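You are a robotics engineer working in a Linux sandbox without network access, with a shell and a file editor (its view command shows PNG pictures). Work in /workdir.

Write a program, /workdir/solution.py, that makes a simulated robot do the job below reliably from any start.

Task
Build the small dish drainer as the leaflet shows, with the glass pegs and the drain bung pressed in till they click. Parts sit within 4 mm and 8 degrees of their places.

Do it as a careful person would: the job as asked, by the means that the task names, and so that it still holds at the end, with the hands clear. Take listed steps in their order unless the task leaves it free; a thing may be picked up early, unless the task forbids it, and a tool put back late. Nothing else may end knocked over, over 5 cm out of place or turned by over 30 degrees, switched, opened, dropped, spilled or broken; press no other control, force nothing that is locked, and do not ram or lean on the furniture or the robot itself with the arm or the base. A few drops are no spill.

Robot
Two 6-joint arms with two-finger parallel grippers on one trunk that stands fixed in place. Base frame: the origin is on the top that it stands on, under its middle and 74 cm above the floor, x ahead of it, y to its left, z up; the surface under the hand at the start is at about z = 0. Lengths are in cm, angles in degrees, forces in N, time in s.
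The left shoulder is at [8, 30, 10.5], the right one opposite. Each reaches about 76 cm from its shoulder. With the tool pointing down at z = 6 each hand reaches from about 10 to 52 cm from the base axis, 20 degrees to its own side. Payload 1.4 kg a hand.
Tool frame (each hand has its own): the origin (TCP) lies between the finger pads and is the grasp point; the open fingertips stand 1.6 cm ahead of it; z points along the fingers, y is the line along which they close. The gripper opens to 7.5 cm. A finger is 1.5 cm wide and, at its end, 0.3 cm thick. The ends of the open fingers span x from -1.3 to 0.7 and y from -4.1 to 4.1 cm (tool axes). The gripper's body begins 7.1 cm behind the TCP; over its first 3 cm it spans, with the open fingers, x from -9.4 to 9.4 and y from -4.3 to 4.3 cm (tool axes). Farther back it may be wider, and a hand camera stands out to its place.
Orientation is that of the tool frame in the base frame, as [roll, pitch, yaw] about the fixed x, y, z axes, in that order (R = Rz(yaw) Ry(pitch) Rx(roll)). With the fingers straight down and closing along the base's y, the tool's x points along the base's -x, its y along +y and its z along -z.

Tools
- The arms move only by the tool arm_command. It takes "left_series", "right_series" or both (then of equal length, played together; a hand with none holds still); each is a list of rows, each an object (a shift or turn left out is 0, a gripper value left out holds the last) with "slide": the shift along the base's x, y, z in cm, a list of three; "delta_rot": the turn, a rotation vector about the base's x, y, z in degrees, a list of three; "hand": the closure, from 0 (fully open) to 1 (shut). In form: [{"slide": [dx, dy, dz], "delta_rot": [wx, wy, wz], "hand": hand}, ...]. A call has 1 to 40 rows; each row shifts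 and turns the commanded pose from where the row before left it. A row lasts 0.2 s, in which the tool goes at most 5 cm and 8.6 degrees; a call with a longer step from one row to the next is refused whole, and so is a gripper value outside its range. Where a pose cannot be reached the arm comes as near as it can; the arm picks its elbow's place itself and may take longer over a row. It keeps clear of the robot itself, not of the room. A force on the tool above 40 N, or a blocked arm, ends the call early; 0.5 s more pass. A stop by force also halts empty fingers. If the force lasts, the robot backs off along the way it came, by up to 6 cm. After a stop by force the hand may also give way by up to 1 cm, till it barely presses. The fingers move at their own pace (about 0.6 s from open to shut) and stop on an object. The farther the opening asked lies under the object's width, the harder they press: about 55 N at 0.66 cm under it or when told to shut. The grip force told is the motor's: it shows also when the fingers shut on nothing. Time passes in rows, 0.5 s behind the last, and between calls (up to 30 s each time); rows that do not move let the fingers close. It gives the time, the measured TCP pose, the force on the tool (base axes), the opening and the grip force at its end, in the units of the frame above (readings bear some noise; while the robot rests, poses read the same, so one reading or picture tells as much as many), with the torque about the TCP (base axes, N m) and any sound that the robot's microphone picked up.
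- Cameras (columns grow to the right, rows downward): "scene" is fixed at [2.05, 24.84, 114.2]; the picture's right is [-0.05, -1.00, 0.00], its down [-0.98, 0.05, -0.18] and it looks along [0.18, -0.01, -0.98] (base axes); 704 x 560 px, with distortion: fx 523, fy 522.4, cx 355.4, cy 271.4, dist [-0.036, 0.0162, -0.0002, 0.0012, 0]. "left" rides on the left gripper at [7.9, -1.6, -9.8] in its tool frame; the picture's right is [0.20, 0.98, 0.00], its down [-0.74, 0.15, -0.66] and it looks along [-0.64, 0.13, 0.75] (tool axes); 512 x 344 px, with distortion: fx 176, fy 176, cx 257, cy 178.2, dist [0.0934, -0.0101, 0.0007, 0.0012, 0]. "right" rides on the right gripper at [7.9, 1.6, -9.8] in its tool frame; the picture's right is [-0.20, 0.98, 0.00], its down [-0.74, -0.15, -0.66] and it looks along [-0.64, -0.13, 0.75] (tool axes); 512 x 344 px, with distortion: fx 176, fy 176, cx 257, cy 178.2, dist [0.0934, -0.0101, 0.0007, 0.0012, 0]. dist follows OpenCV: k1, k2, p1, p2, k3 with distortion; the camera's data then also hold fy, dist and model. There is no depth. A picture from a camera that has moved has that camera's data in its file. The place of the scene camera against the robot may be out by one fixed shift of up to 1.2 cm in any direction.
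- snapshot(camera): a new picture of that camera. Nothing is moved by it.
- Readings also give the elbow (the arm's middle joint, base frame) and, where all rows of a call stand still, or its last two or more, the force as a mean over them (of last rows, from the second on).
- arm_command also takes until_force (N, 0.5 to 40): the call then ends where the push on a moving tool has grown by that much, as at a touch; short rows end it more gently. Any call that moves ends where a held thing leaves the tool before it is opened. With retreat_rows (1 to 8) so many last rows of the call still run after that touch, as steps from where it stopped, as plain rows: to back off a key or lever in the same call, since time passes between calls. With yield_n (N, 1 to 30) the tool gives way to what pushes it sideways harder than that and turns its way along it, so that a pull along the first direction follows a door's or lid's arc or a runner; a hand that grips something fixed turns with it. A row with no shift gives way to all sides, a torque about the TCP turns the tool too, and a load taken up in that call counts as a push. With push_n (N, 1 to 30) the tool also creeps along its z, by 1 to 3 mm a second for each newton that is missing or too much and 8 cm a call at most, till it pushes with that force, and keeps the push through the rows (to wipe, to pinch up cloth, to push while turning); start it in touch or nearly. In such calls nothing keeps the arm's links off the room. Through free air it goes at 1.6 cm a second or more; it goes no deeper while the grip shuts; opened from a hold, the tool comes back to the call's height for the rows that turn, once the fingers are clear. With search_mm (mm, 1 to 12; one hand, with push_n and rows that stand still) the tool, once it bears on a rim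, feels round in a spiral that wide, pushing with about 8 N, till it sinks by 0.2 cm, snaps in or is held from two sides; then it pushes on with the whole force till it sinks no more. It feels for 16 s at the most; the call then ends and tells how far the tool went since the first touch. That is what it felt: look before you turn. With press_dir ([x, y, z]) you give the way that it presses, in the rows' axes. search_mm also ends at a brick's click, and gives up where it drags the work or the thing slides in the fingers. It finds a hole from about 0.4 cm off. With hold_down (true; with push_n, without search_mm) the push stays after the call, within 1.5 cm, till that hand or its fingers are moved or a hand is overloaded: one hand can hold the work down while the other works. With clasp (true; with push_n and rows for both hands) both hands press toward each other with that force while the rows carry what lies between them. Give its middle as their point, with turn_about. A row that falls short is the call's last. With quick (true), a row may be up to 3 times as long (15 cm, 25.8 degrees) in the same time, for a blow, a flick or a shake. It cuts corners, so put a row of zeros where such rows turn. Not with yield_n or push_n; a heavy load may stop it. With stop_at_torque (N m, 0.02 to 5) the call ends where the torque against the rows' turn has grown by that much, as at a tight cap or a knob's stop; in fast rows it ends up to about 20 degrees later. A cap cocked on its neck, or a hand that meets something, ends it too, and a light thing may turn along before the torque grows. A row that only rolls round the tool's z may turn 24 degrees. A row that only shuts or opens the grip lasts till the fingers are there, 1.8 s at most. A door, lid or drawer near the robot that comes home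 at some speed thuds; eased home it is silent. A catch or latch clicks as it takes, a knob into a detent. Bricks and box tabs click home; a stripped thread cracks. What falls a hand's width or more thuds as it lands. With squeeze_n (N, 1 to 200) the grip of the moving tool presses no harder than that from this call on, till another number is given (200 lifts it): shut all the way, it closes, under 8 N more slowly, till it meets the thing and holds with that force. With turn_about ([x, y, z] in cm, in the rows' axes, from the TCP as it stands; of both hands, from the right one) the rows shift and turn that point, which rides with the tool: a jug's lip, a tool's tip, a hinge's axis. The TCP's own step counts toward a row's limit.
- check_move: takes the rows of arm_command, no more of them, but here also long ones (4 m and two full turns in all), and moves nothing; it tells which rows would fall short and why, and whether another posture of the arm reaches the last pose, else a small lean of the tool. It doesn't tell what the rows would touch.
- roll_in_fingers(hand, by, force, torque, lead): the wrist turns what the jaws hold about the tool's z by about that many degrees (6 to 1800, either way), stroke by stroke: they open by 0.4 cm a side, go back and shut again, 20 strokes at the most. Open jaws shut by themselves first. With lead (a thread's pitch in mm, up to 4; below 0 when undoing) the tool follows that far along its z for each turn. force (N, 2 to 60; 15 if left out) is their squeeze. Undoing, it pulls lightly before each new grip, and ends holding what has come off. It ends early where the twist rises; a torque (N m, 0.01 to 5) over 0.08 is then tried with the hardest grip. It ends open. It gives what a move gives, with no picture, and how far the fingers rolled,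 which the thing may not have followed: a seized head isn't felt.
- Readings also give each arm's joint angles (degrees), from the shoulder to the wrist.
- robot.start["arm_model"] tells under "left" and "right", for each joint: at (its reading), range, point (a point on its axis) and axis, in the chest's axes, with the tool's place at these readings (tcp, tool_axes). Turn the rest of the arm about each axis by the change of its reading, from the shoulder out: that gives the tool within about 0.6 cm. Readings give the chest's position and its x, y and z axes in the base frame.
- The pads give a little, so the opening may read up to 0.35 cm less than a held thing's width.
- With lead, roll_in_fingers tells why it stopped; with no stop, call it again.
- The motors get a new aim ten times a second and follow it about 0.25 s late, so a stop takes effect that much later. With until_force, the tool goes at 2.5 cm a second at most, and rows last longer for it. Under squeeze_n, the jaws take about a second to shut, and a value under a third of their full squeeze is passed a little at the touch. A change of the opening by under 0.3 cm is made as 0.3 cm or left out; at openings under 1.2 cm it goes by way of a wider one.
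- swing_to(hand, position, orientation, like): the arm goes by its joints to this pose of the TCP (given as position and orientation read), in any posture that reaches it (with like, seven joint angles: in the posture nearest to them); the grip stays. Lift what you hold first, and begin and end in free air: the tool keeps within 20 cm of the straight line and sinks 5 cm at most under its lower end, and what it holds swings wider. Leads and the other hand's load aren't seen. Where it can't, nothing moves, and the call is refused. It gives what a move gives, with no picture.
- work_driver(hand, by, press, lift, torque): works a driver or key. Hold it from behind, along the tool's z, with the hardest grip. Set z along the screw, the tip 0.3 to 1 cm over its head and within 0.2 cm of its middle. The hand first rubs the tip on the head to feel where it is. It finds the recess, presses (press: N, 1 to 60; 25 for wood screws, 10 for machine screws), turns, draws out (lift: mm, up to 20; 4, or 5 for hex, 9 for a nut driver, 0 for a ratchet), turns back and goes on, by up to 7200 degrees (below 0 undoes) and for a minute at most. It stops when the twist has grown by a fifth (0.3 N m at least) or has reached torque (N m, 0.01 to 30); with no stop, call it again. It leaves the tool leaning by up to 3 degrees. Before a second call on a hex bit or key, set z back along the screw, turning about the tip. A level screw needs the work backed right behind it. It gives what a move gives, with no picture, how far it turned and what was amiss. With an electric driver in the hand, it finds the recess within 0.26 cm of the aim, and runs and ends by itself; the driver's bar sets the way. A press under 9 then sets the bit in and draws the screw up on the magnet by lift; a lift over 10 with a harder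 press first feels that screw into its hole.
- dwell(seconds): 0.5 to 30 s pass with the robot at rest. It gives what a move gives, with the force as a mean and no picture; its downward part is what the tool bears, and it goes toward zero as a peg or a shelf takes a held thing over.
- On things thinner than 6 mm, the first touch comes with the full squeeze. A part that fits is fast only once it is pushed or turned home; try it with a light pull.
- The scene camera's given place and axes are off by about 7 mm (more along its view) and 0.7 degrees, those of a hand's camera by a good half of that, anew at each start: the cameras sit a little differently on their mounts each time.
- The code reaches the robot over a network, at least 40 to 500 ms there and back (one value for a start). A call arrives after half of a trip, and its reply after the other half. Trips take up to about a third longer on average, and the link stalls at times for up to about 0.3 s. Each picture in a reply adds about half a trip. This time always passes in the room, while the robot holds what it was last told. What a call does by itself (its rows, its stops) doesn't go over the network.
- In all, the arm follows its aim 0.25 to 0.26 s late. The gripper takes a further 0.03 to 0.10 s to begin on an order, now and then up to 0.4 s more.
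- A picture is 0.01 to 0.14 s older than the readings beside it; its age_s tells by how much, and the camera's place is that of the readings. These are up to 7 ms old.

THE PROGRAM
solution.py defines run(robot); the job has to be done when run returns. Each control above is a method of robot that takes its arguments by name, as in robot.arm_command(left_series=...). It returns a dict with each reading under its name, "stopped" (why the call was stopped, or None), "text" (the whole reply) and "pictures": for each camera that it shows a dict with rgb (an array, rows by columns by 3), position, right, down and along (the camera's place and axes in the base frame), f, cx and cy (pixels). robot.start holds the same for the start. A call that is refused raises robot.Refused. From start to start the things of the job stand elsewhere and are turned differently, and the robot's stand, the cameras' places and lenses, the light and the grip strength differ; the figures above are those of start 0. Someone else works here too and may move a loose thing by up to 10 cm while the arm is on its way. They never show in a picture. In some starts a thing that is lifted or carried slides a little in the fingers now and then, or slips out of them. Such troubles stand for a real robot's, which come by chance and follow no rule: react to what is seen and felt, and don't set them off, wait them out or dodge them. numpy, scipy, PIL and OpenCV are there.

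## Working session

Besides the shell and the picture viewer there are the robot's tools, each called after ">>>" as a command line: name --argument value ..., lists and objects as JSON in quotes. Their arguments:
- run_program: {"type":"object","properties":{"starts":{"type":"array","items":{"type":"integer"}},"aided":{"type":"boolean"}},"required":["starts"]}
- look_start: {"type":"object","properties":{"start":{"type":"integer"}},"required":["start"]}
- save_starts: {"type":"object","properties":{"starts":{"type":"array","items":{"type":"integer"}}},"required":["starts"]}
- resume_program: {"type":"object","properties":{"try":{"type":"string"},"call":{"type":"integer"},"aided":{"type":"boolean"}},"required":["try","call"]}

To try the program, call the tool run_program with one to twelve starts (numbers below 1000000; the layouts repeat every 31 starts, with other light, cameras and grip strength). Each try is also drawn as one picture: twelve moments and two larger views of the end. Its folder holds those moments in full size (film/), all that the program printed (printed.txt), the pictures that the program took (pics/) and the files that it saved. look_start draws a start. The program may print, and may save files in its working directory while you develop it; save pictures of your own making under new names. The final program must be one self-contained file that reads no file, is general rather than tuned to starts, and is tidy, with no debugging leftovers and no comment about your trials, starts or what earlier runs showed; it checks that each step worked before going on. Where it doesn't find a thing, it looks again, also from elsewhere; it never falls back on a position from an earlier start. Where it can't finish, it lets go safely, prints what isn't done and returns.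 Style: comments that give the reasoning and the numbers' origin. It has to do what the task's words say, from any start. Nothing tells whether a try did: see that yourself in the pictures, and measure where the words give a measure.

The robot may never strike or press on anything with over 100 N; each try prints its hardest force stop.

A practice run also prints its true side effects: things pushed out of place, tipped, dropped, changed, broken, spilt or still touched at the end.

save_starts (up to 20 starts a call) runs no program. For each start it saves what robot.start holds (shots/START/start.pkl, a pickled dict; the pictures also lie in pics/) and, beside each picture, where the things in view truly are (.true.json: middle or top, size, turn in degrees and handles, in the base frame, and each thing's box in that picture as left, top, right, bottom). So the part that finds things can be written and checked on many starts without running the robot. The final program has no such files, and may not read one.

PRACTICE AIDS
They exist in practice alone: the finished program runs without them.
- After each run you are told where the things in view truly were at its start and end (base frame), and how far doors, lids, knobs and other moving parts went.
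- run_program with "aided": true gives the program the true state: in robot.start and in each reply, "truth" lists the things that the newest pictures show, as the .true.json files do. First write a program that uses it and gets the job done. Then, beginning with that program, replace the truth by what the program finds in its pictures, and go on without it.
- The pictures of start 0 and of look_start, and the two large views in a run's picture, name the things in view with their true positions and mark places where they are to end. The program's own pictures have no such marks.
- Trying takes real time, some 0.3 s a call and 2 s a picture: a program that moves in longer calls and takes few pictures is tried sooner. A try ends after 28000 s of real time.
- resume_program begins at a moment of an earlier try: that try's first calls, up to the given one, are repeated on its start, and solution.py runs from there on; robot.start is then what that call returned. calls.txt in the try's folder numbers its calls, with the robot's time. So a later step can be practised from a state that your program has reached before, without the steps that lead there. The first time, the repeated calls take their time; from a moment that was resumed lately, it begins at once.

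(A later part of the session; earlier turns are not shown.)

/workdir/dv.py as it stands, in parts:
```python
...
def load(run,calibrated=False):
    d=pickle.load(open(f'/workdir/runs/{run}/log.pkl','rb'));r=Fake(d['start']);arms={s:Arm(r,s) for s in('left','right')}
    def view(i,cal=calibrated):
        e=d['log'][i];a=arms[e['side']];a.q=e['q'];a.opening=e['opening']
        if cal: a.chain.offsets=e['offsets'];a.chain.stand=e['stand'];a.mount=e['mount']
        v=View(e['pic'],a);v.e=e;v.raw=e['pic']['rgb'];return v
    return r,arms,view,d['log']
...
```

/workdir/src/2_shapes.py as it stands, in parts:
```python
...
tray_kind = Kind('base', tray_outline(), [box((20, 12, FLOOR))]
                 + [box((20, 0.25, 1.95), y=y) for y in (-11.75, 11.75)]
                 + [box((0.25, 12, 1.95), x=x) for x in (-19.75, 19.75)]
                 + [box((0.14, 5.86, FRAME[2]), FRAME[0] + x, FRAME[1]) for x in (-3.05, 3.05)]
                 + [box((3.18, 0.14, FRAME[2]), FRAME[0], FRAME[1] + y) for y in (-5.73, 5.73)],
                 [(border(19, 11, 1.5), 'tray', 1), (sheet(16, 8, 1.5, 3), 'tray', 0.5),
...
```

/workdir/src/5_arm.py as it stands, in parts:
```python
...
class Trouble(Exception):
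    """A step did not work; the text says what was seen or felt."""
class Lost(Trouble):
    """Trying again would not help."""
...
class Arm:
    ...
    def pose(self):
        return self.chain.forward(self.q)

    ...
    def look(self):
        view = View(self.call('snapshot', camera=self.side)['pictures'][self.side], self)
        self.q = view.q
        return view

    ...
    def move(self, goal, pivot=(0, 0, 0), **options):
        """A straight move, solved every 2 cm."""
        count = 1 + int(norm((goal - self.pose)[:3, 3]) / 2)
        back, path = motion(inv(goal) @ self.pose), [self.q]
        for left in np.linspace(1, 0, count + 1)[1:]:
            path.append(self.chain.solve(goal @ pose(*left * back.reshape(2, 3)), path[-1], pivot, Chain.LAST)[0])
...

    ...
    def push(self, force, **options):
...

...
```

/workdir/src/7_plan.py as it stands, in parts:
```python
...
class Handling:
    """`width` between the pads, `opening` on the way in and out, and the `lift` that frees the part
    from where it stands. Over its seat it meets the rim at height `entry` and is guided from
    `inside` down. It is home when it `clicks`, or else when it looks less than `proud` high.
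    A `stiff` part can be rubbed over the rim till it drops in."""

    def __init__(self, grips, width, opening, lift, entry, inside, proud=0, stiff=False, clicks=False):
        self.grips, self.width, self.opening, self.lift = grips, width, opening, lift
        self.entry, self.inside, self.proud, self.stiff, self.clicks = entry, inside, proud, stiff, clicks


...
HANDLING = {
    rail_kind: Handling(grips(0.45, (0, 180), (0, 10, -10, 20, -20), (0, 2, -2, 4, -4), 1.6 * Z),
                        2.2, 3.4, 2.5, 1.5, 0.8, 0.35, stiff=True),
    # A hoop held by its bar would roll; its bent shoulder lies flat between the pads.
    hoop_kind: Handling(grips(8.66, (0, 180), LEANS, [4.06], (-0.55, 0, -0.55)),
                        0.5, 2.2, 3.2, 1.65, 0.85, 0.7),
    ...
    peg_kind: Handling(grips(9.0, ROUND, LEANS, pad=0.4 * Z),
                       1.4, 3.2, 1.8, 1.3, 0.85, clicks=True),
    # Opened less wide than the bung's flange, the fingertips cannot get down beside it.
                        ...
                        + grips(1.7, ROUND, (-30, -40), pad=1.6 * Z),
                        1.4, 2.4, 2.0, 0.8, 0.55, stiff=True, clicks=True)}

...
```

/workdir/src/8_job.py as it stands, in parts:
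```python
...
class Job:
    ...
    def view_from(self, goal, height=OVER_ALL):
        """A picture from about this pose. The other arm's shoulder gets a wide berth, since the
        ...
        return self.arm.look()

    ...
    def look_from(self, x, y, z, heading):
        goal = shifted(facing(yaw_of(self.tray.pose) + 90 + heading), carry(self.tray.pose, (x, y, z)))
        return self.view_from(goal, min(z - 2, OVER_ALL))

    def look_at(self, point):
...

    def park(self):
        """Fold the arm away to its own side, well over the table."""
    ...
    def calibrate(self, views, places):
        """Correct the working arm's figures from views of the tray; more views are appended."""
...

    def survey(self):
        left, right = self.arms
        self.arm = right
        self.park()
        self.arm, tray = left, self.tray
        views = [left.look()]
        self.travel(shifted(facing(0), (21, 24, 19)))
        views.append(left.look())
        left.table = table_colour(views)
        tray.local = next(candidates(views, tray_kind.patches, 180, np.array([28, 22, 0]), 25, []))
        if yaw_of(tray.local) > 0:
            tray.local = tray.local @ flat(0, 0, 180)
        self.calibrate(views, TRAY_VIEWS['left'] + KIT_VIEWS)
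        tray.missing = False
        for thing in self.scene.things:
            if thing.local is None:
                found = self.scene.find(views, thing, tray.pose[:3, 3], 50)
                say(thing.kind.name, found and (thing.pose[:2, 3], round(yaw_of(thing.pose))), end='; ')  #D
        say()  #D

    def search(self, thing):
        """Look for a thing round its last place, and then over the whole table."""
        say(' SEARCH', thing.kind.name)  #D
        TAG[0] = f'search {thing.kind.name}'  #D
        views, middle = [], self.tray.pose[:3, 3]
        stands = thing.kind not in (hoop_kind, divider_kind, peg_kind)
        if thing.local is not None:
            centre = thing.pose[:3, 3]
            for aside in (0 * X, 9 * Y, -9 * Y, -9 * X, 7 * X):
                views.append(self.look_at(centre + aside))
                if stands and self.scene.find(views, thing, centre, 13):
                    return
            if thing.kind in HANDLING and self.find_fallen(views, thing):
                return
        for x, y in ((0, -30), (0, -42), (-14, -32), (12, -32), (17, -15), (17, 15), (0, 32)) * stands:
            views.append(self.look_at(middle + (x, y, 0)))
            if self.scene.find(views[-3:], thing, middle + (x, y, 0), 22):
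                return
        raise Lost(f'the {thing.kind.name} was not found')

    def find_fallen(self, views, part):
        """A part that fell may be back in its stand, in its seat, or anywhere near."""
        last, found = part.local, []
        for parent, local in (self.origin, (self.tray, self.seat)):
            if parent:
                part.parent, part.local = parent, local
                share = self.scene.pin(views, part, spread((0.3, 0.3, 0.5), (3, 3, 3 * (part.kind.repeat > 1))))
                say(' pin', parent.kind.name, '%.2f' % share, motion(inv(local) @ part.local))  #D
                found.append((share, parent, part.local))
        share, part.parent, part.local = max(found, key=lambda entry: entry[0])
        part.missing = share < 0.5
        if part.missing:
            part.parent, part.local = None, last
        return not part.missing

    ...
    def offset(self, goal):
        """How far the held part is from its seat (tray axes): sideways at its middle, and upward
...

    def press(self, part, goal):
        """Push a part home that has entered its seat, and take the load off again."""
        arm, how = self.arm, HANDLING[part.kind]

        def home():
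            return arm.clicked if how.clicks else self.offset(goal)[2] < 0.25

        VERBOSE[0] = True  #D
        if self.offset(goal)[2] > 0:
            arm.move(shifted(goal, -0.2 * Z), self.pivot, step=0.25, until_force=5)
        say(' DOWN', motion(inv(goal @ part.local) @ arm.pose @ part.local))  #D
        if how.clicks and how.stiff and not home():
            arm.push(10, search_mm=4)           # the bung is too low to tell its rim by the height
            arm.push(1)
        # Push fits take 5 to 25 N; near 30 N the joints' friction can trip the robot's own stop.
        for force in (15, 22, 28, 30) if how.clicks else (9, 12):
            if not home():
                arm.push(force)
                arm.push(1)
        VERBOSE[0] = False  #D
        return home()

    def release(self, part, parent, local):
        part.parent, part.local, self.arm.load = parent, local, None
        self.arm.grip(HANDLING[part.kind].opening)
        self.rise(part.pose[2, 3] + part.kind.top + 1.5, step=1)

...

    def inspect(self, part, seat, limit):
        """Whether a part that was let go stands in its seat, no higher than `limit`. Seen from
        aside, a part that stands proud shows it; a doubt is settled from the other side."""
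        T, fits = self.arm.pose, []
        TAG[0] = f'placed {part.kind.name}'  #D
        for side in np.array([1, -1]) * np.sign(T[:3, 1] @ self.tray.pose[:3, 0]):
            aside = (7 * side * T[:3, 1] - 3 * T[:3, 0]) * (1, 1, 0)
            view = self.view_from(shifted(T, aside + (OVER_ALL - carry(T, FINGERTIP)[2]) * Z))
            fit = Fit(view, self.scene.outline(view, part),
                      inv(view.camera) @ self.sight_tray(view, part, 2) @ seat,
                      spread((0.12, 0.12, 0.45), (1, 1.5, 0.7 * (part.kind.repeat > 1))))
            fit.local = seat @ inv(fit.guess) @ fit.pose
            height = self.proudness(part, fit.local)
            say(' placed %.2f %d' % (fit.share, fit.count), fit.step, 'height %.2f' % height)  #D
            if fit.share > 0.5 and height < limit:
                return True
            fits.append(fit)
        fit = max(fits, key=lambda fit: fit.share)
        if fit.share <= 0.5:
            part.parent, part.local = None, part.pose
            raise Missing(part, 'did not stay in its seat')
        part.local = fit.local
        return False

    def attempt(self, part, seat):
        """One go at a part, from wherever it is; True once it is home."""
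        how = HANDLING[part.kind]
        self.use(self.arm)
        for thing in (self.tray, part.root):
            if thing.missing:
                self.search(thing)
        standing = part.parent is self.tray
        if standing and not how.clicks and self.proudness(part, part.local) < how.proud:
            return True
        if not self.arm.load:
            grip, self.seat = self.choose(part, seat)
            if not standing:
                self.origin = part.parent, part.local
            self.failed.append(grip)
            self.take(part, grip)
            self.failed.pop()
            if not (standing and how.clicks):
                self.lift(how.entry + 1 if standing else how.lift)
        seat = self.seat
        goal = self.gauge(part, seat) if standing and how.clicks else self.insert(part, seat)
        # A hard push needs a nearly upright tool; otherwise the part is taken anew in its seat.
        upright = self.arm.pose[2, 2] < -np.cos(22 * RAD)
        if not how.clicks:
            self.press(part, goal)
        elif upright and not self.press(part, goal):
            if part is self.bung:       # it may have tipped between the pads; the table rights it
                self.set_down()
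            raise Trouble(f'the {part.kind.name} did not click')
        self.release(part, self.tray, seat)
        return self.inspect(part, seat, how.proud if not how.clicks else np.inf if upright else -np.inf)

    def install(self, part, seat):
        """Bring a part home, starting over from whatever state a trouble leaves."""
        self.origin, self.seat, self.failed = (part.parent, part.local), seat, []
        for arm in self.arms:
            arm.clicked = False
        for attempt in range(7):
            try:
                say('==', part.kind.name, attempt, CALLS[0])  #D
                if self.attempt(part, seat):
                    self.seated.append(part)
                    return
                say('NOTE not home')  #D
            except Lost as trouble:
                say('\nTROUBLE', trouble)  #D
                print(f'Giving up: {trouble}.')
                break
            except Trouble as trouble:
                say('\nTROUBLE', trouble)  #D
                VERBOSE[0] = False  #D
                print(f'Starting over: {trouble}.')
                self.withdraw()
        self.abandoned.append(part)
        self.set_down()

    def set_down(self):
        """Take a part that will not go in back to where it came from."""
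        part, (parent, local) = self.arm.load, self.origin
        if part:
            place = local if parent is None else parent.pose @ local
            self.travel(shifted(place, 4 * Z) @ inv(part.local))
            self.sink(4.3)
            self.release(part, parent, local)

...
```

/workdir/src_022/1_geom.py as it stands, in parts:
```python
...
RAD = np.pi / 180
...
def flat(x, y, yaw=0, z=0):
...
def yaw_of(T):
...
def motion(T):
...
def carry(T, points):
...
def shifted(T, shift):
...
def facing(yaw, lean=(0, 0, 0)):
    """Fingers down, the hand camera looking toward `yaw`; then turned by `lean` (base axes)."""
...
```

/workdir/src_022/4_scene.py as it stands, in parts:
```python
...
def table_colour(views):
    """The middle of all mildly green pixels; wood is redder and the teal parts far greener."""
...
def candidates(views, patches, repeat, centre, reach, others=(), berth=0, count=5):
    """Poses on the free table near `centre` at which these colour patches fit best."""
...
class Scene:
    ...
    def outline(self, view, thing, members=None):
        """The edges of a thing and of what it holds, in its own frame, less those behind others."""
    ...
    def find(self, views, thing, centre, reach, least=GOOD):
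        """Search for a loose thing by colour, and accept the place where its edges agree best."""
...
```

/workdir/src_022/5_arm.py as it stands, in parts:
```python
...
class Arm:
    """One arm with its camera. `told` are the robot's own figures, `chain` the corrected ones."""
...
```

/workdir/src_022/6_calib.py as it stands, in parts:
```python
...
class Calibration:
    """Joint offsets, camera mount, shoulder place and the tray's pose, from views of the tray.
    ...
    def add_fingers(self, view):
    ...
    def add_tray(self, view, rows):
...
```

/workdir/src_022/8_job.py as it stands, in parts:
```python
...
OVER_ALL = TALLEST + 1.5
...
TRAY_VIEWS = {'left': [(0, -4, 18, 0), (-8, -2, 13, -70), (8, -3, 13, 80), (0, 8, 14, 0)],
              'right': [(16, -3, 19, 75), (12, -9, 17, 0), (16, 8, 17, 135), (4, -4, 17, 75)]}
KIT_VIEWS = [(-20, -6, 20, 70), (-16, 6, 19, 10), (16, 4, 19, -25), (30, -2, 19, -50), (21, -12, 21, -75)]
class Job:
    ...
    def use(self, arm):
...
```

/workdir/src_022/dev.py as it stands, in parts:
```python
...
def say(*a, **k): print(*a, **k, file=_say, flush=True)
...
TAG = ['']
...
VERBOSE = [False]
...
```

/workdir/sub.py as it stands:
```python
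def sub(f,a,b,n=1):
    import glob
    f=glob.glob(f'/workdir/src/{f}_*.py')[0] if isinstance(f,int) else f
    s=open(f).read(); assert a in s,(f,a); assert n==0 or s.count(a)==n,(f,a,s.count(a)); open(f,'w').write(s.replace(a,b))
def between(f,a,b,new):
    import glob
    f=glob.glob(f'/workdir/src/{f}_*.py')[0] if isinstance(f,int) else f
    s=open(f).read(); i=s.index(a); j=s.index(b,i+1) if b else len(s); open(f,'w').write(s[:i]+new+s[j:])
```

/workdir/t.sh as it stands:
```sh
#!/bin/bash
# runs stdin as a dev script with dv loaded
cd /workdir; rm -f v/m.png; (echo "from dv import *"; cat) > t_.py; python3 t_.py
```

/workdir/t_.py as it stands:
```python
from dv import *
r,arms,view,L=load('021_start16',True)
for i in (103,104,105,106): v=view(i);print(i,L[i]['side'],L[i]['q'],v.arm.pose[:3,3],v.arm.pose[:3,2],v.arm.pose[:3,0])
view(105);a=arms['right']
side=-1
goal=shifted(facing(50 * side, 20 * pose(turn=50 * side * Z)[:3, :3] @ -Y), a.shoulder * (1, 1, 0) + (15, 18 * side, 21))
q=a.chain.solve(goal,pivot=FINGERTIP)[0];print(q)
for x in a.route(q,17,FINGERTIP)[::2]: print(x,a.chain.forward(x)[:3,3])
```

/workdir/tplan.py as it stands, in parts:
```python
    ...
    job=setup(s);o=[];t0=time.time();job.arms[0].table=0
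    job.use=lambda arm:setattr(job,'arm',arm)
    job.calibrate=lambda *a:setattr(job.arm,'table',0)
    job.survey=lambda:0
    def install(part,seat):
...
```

```bash
cd /workdir && python3 - <<'E'
from sub import *
between(8,'''        # A hard push needs''','    def install(','''        # A hard push needs a nearly upright tool; otherwise the part is taken anew in its seat.
        hard = how.clicks and (standing or self.arm.pose[2, 2] < -np.cos(22 * RAD))
        self.press(part, goal, hard)
        if hard and not self.arm.clicked:
            if part is self.bung:       # it may have tipped between the pads; the table rights it
                self.set_down()
            raise Trouble(f'the {part.kind.name} did not click')
        self.release(part, self.tray, seat)
        return how.clicks and self.arm.clicked or self.inspect(part, seat)

''')
between(8,'    def press(','    def release(','''    def press(self, part, goal, hard):
        """Push a part home that has entered its seat, and take the load off again."""
        arm, how = self.arm, HANDLING[part.kind]
        VERBOSE[0] = True  #D
        if self.offset(goal)[2] > 0:
            arm.move(shifted(goal, -0.2 * Z), self.pivot, step=0.25, until_force=5)
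        say(' DOWN', motion(inv(goal @ part.local) @ arm.pose @ part.local))  #D
        if part is self.bung and not arm.clicked:       # too low to tell its rim by the height
            arm.push(10, search_mm=4)
            arm.push(1)
        # Push fits take 5 to 25 N; near 30 N the joints' friction can trip the robot's own stop.
        for force in (15, 22, 28, 30) if hard else (9, 12):
            if not (arm.clicked if how.clicks else self.offset(goal)[2] < 0.25):
                arm.push(force)
                arm.push(1)
        VERBOSE[0] = False  #D

''')
sub(8,'def inspect(self, part, seat, limit):','def inspect(self, part, seat):')
sub(8,'''        """Whether a part that was let go stands in its seat, no higher than `limit`. Seen from
        aside, a part that stands proud shows it; a doubt is settled from the other side."""''','''        """Whether a part that was let go is down in its seat. Seen from aside, a part that stands
        proud shows it; a doubt is settled from the other side."""''')
sub(8,'height < limit:','height < HANDLING[part.kind].proud:')
sub(8,'if standing and not how.clicks and self.proudness','if standing and self.proudness')
sub(7,'inside, proud=0, stiff=False, clicks=False):','inside, proud=-np.inf, stiff=False):')
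sub(7,'''        self.entry, self.inside, self.proud, self.stiff, self.clicks = entry, inside, proud, stiff, clicks
''','''        self.entry, self.inside, self.proud, self.stiff = entry, inside, proud, stiff
        self.clicks = proud < 0
''')
sub(7,'It is home when it `clicks`, or else when it looks less than `proud` high.','It is home when it looks less than `proud` high or, without that, when it clicks.')
sub(7,', stiff=True, clicks=True)',', stiff=True)')
sub(7,', clicks=True)',')')
E
./t.sh <<'E'
import os
for run in sorted(os.listdir('runs')):
    if run[:3] not in('020','021') or not os.path.exists(f'runs/{run}/log.pkl'): continue
    r,arms,view,L=load(run);left=arms['left'];vs=[view(0),view(1)];left.table=table_colour(vs)
    o=[]
    for k,T in enumerate(candidates(vs,tray_kind.patches,180,np.array([28,22,0]),25,[])):
        if yaw_of(T)>0:T=T@flat(0,0,180)
        for d in(0,180):
            c=Calibration(left,T@flat(0,0,d),False);c.add_fingers(vs[1])
            f=c.add_tray(vs[1],tray_kind.outline.rows);o.append('%.2f/%d'%(f.share,f.count))
        o.append('|')
    print(run,*o)
E
```

```text
020_start0 0.98/359 0.37/348 | 0.33/324 0.45/319 | 0.51/352 0.28/345 | 0.31/327 0.26/313 | 0.44/186 0.42/238 |
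020_start12 0.98/355 0.37/355 | 0.26/374 0.31/374 | 0.53/307 0.20/302 | 0.24/233 0.26/226 | 0.35/305 0.28/277 |
020_start15 0.97/377 0.35/372 | 0.48/362 0.31/330 | 0.98/377 0.45/355 | 0.40/356 0.24/336 | 0.40/355 0.27/301 |
020_start16 0.98/264 0.33/301 | 0.35/321 0.28/316 | 0.46/177 0.21/306 | 0.35/232 0.51/175 | 0.28/334 0.24/329 |
020_start20 0.96/333 0.28/300 | 0.43/316 0.19/340 | 0.33/292 0.23/344 | 0.95/333 0.27/333 | 0.30/243 0.40/144 |
020_start26 1.00/326 0.39/335 | 0.32/332 0.26/362 | 0.52/242 0.19/312 | 0.33/246 0.32/219 | 0.45/348 0.27/341 |
020_start3 0.92/358 0.37/339 | 0.60/300 0.39/300 | 0.39/364 0.31/354 | 0.34/319 0.35/315 | 0.48/355 0.32/341 |
020_start30 0.98/372 0.41/372 | 0.40/373 0.41/340 | 0.53/361 0.30/293 | 0.33/316 0.38/354 | 0.25/365 0.31/324 |
020_start4 0.99/355 0.47/296 | 0.52/377 0.37/330 | 0.99/355 0.47/296 | 0.31/365 0.34/345 | 0.27/330 0.36/266 |
020_start5 0.97/361 0.41/344 | 0.53/357 0.39/316 | 0.46/374 0.40/337 | 0.32/345 0.38/321 | 0.29/341 0.28/318 |
020_start8 0.97/346 0.37/331 | 0.58/324 0.41/328 | 0.58/313 0.26/347 | 0.36/298 0.37/326 | 0.41/241 0.52/179 |
020_start9 1.00/380 0.40/378 | 0.38/378 0.34/358 | 0.54/370 0.34/333 | 0.28/322 0.27/319 | 0.35/371 0.28/360 |
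021_start1 0.99/343 0.30/364 | 0.99/343 0.33/345 | 0.50/326 0.23/353 | 0.23/349 0.28/348 | 0.46/181 0.40/247 |
021_start11 0.88/286 0.39/313 | 0.42/322 0.28/305 | 0.33/237 0.31/282 | 0.24/353 0.33/353 | 0.31/235 0.40/184 |
021_start12 0.95/334 0.32/351 | 0.29/357 0.32/343 | 0.56/291 0.21/309 | 0.26/273 0.43/185 | 0.41/297 0.25/327 |
021_start14 0.99/359 0.27/387 | 0.52/359 0.24/320 | 0.40/308 0.30/352 | 0.27/380 0.32/338 | 0.26/345 0.19/336 |
021_start16 1.00/241 0.22/318 | 0.36/294 0.29/320 | 0.28/239 0.51/183 | 0.25/370 0.22/368 | 0.60/169 0.27/256 |
021_start17 0.99/309 0.31/306 | 0.53/312 0.34/322 | 0.56/281 0.25/296 | 0.44/335 0.31/341 | 0.42/238 0.37/183 |
021_start20 0.95/284 0.31/308 | 0.95/284 0.28/361 | 0.44/259 0.29/313 | 0.42/263 0.29/317 | 0.31/239 0.39/156 |
021_start21 0.97/341 0.33/346 | 0.49/364 0.41/348 | 0.57/267 0.33/279 | 0.54/376 0.25/334 | 0.36/363 0.32/351 |
021_start22 0.96/310 0.30/372 | 0.54/296 0.29/332 | 0.56/300 0.18/306 | 0.18/353 0.24/326 | 0.44/286 0.20/302 |
021_start5 0.93/360 0.40/341 | 0.53/342 0.38/317 | 0.55/365 0.36/355 | 0.49/324 0.30/350 | 0.34/370 0.27/302 |
021_start8 0.96/314 0.36/346 | 0.43/282 0.31/329 | 0.43/301 0.42/323 | 0.44/376 0.41/370 | 0.48/256 0.35/340 |
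021_start9 0.99/374 0.40/363 | 0.36/351 0.33/344 | 0.53/367 0.37/362 | 0.29/312 0.25/314 | 0.40/359 0.30/304 |
```

```bash
cd /workdir && python3 - <<'E'
from sub import *
between(8,'    def survey(','        for thing in self.scene.things:\n            if thing.local is None','''    def find_tray(self):
        """Sets the tray's rough pose, which the calibration needs; gives the views taken."""
        arm, views = self.arm, [self.arm.look()]
        for place in ((21, 24, 19), (22, 6, 19), (20, 44, 19)):
            views.append(self.view_from(shifted(facing(0), place)))
            arm.table = table_colour(views)
            for found in candidates(views, tray_kind.patches, 180, np.array([28, 22, 0]), 30):
                for self.tray.local in (found, found @ flat(0, 0, 180)):
                    trial = Calibration(arm, self.tray.local, False)
                    trial.add_fingers(views[-1])
                    fit = trial.add_tray(views[-1], tray_kind.outline.rows)
                    if fit.share > 0.75 and fit.count > 150:
                        return views
        raise Lost('the base was not found')

    def survey(self):
        left, self.arm = self.arms
        self.park()
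        self.arm, tray = left, self.tray
        views = self.find_tray()
        self.calibrate(views, TRAY_VIEWS['left'] + KIT_VIEWS)
        tray.missing = False
''')
sub(8,'''        goal = shifted(facing(yaw_of(self.tray.pose) + 90 + heading), carry(self.tray.pose, (x, y, z)))
        return self.view_from(goal, min(z - 2, OVER_ALL))
''','''        frame = self.tray.pose @ flat(0, 0, 180 * (yaw_of(self.tray.pose) > 0))
        goal = shifted(facing(yaw_of(frame) + 90 + heading), carry(frame, (x, y, z)))
        return self.view_from(goal, min(z - 2, OVER_ALL))
''')
between(8,'    def search(','    def find_fallen(','''    def search(self, thing):
        """Look for a thing round its last place and then over the whole table, with either arm."""
        say(' SEARCH', thing.kind.name)  #D
        TAG[0] = f'search {thing.kind.name}'  #D
        arms = [self.arm] if thing is self.tray else [self.arm, self.other]
        if thing.local is not None:
            arms.sort(key=lambda arm: max(55, norm((thing.pose[:3, 3] - arm.shoulder)[:2])))
        for arm in arms:
            self.use(arm)
            if self.sweep(thing):
                return
        raise Lost(f'the {thing.kind.name} was not found')

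    def sweep(self, thing):
        views, middle = [], self.tray.pose[:3, 3]
        stands = thing.kind not in (hoop_kind, divider_kind, peg_kind)
        if thing.local is not None:
            centre = thing.pose[:3, 3]
            for aside in (0 * X, 9 * Y, -9 * Y, -9 * X, 7 * X):
                views.append(self.look_at(centre + aside))
                if stands and self.scene.find(views, thing, centre, 13):
                    return True
            if thing.kind in HANDLING and self.find_fallen(views, thing):
                return True
        for x, y in ((0, -30), (0, -42), (-14, -32), (12, -32), (17, -15), (17, 15), (0, 32)) * stands:
            views.append(self.look_at(middle + (x, y, 0)))
            if self.scene.find(views[-3:], thing, middle + (x, y, 0), 22):
                return True
        return False

''')
between(8,'''        self.abandoned.append(part)
        self.set_down()''','    def set_down(','''        self.abandoned.append(part)
        try:
            self.set_down()
        except Trouble as trouble:
            raise Lost(f'{trouble} while the {part.kind.name} was being put back') from None

''')
sub('tplan.py',"job.use=lambda arm:setattr(job,'arm',arm)","job.use=lambda arm:(setattr(job,'arm',arm),setattr(arm,'table',0));Arm.obstacles=lambda *a:''")
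E
./build.sh src/dev.py && python3 tplan.py "[22,21,16,30,15,20,5]"
```

```text
1700 solution.pyTraceback (most recent call last):
  File "/workdir/tplan.py", line 29, in <module>
    job.install=install;job.build()
                        ~~~~~~~~~^^
  File "/workdir/src/8_job.py", line 513, in build
    self.install(pick(self.rails, Y), flat(-4.5, y, 0, FLOOR))
    ~~~~~~~~~~~~^^^^^^^^^^^^^^^^^^^^^^^^^^^^^^^^^^^^^^^^^^^^^^
  File "/workdir/tplan.py", line 24, in install
    grip,goal=job.choose(part,seat)[:2];A=part.pose@grip
              ~~~~~~~~~~^^^^^^^^^^^
  File "/workdir/src/8_job.py", line 256, in choose
    arm, grip, goal = plan(self.scene, arms, part, self.tray.pose @ seat, self.failed)
                                                                          ^^^^^^^^^^^
AttributeError: 'Job' object has no attribute 'failed'
```

```bash
cd /workdir && sed -i 's/job.survey=lambda:0/job.survey=lambda:0;job.failed=[]/' tplan.py && python3 tplan.py "[22,21,16,30,15,20,5]"
```

```text
22 r10 r0 h6 h0 h0 h0 h0 h0 h0 c18 d18 p6 p6 p12 p12 ? 5s
21 r10 r0 h6 h6 h6 h6 h0 h0 h0 c0 ? p0 p6 p6 p12 b10 4s
16 r0 r20 h0 h0 h0 h0 h0 h0 h0 cR0 dR18 pR32 pR18 pR6 pR0 ? 7s
30 r0 r0 h6 h6 h0 h0 h0 h0 h0 c0 d25 ? ? ? ? b0 2s
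15 r0 r0 h6 h0 h0 h0 h0 h0 h0 c0 d25 p0 p6 p6 p12 b10 4s
20 r0 r0 h6 h6 h0 h0 h0 h0 h0 c0 d25 p0 p6 p6 p12 b10 4s
5 r10 r0 h12 h6 h6 h6 h0 h0 h0 c0 dR40 p6 p12 p6 p12 b10 9s
```

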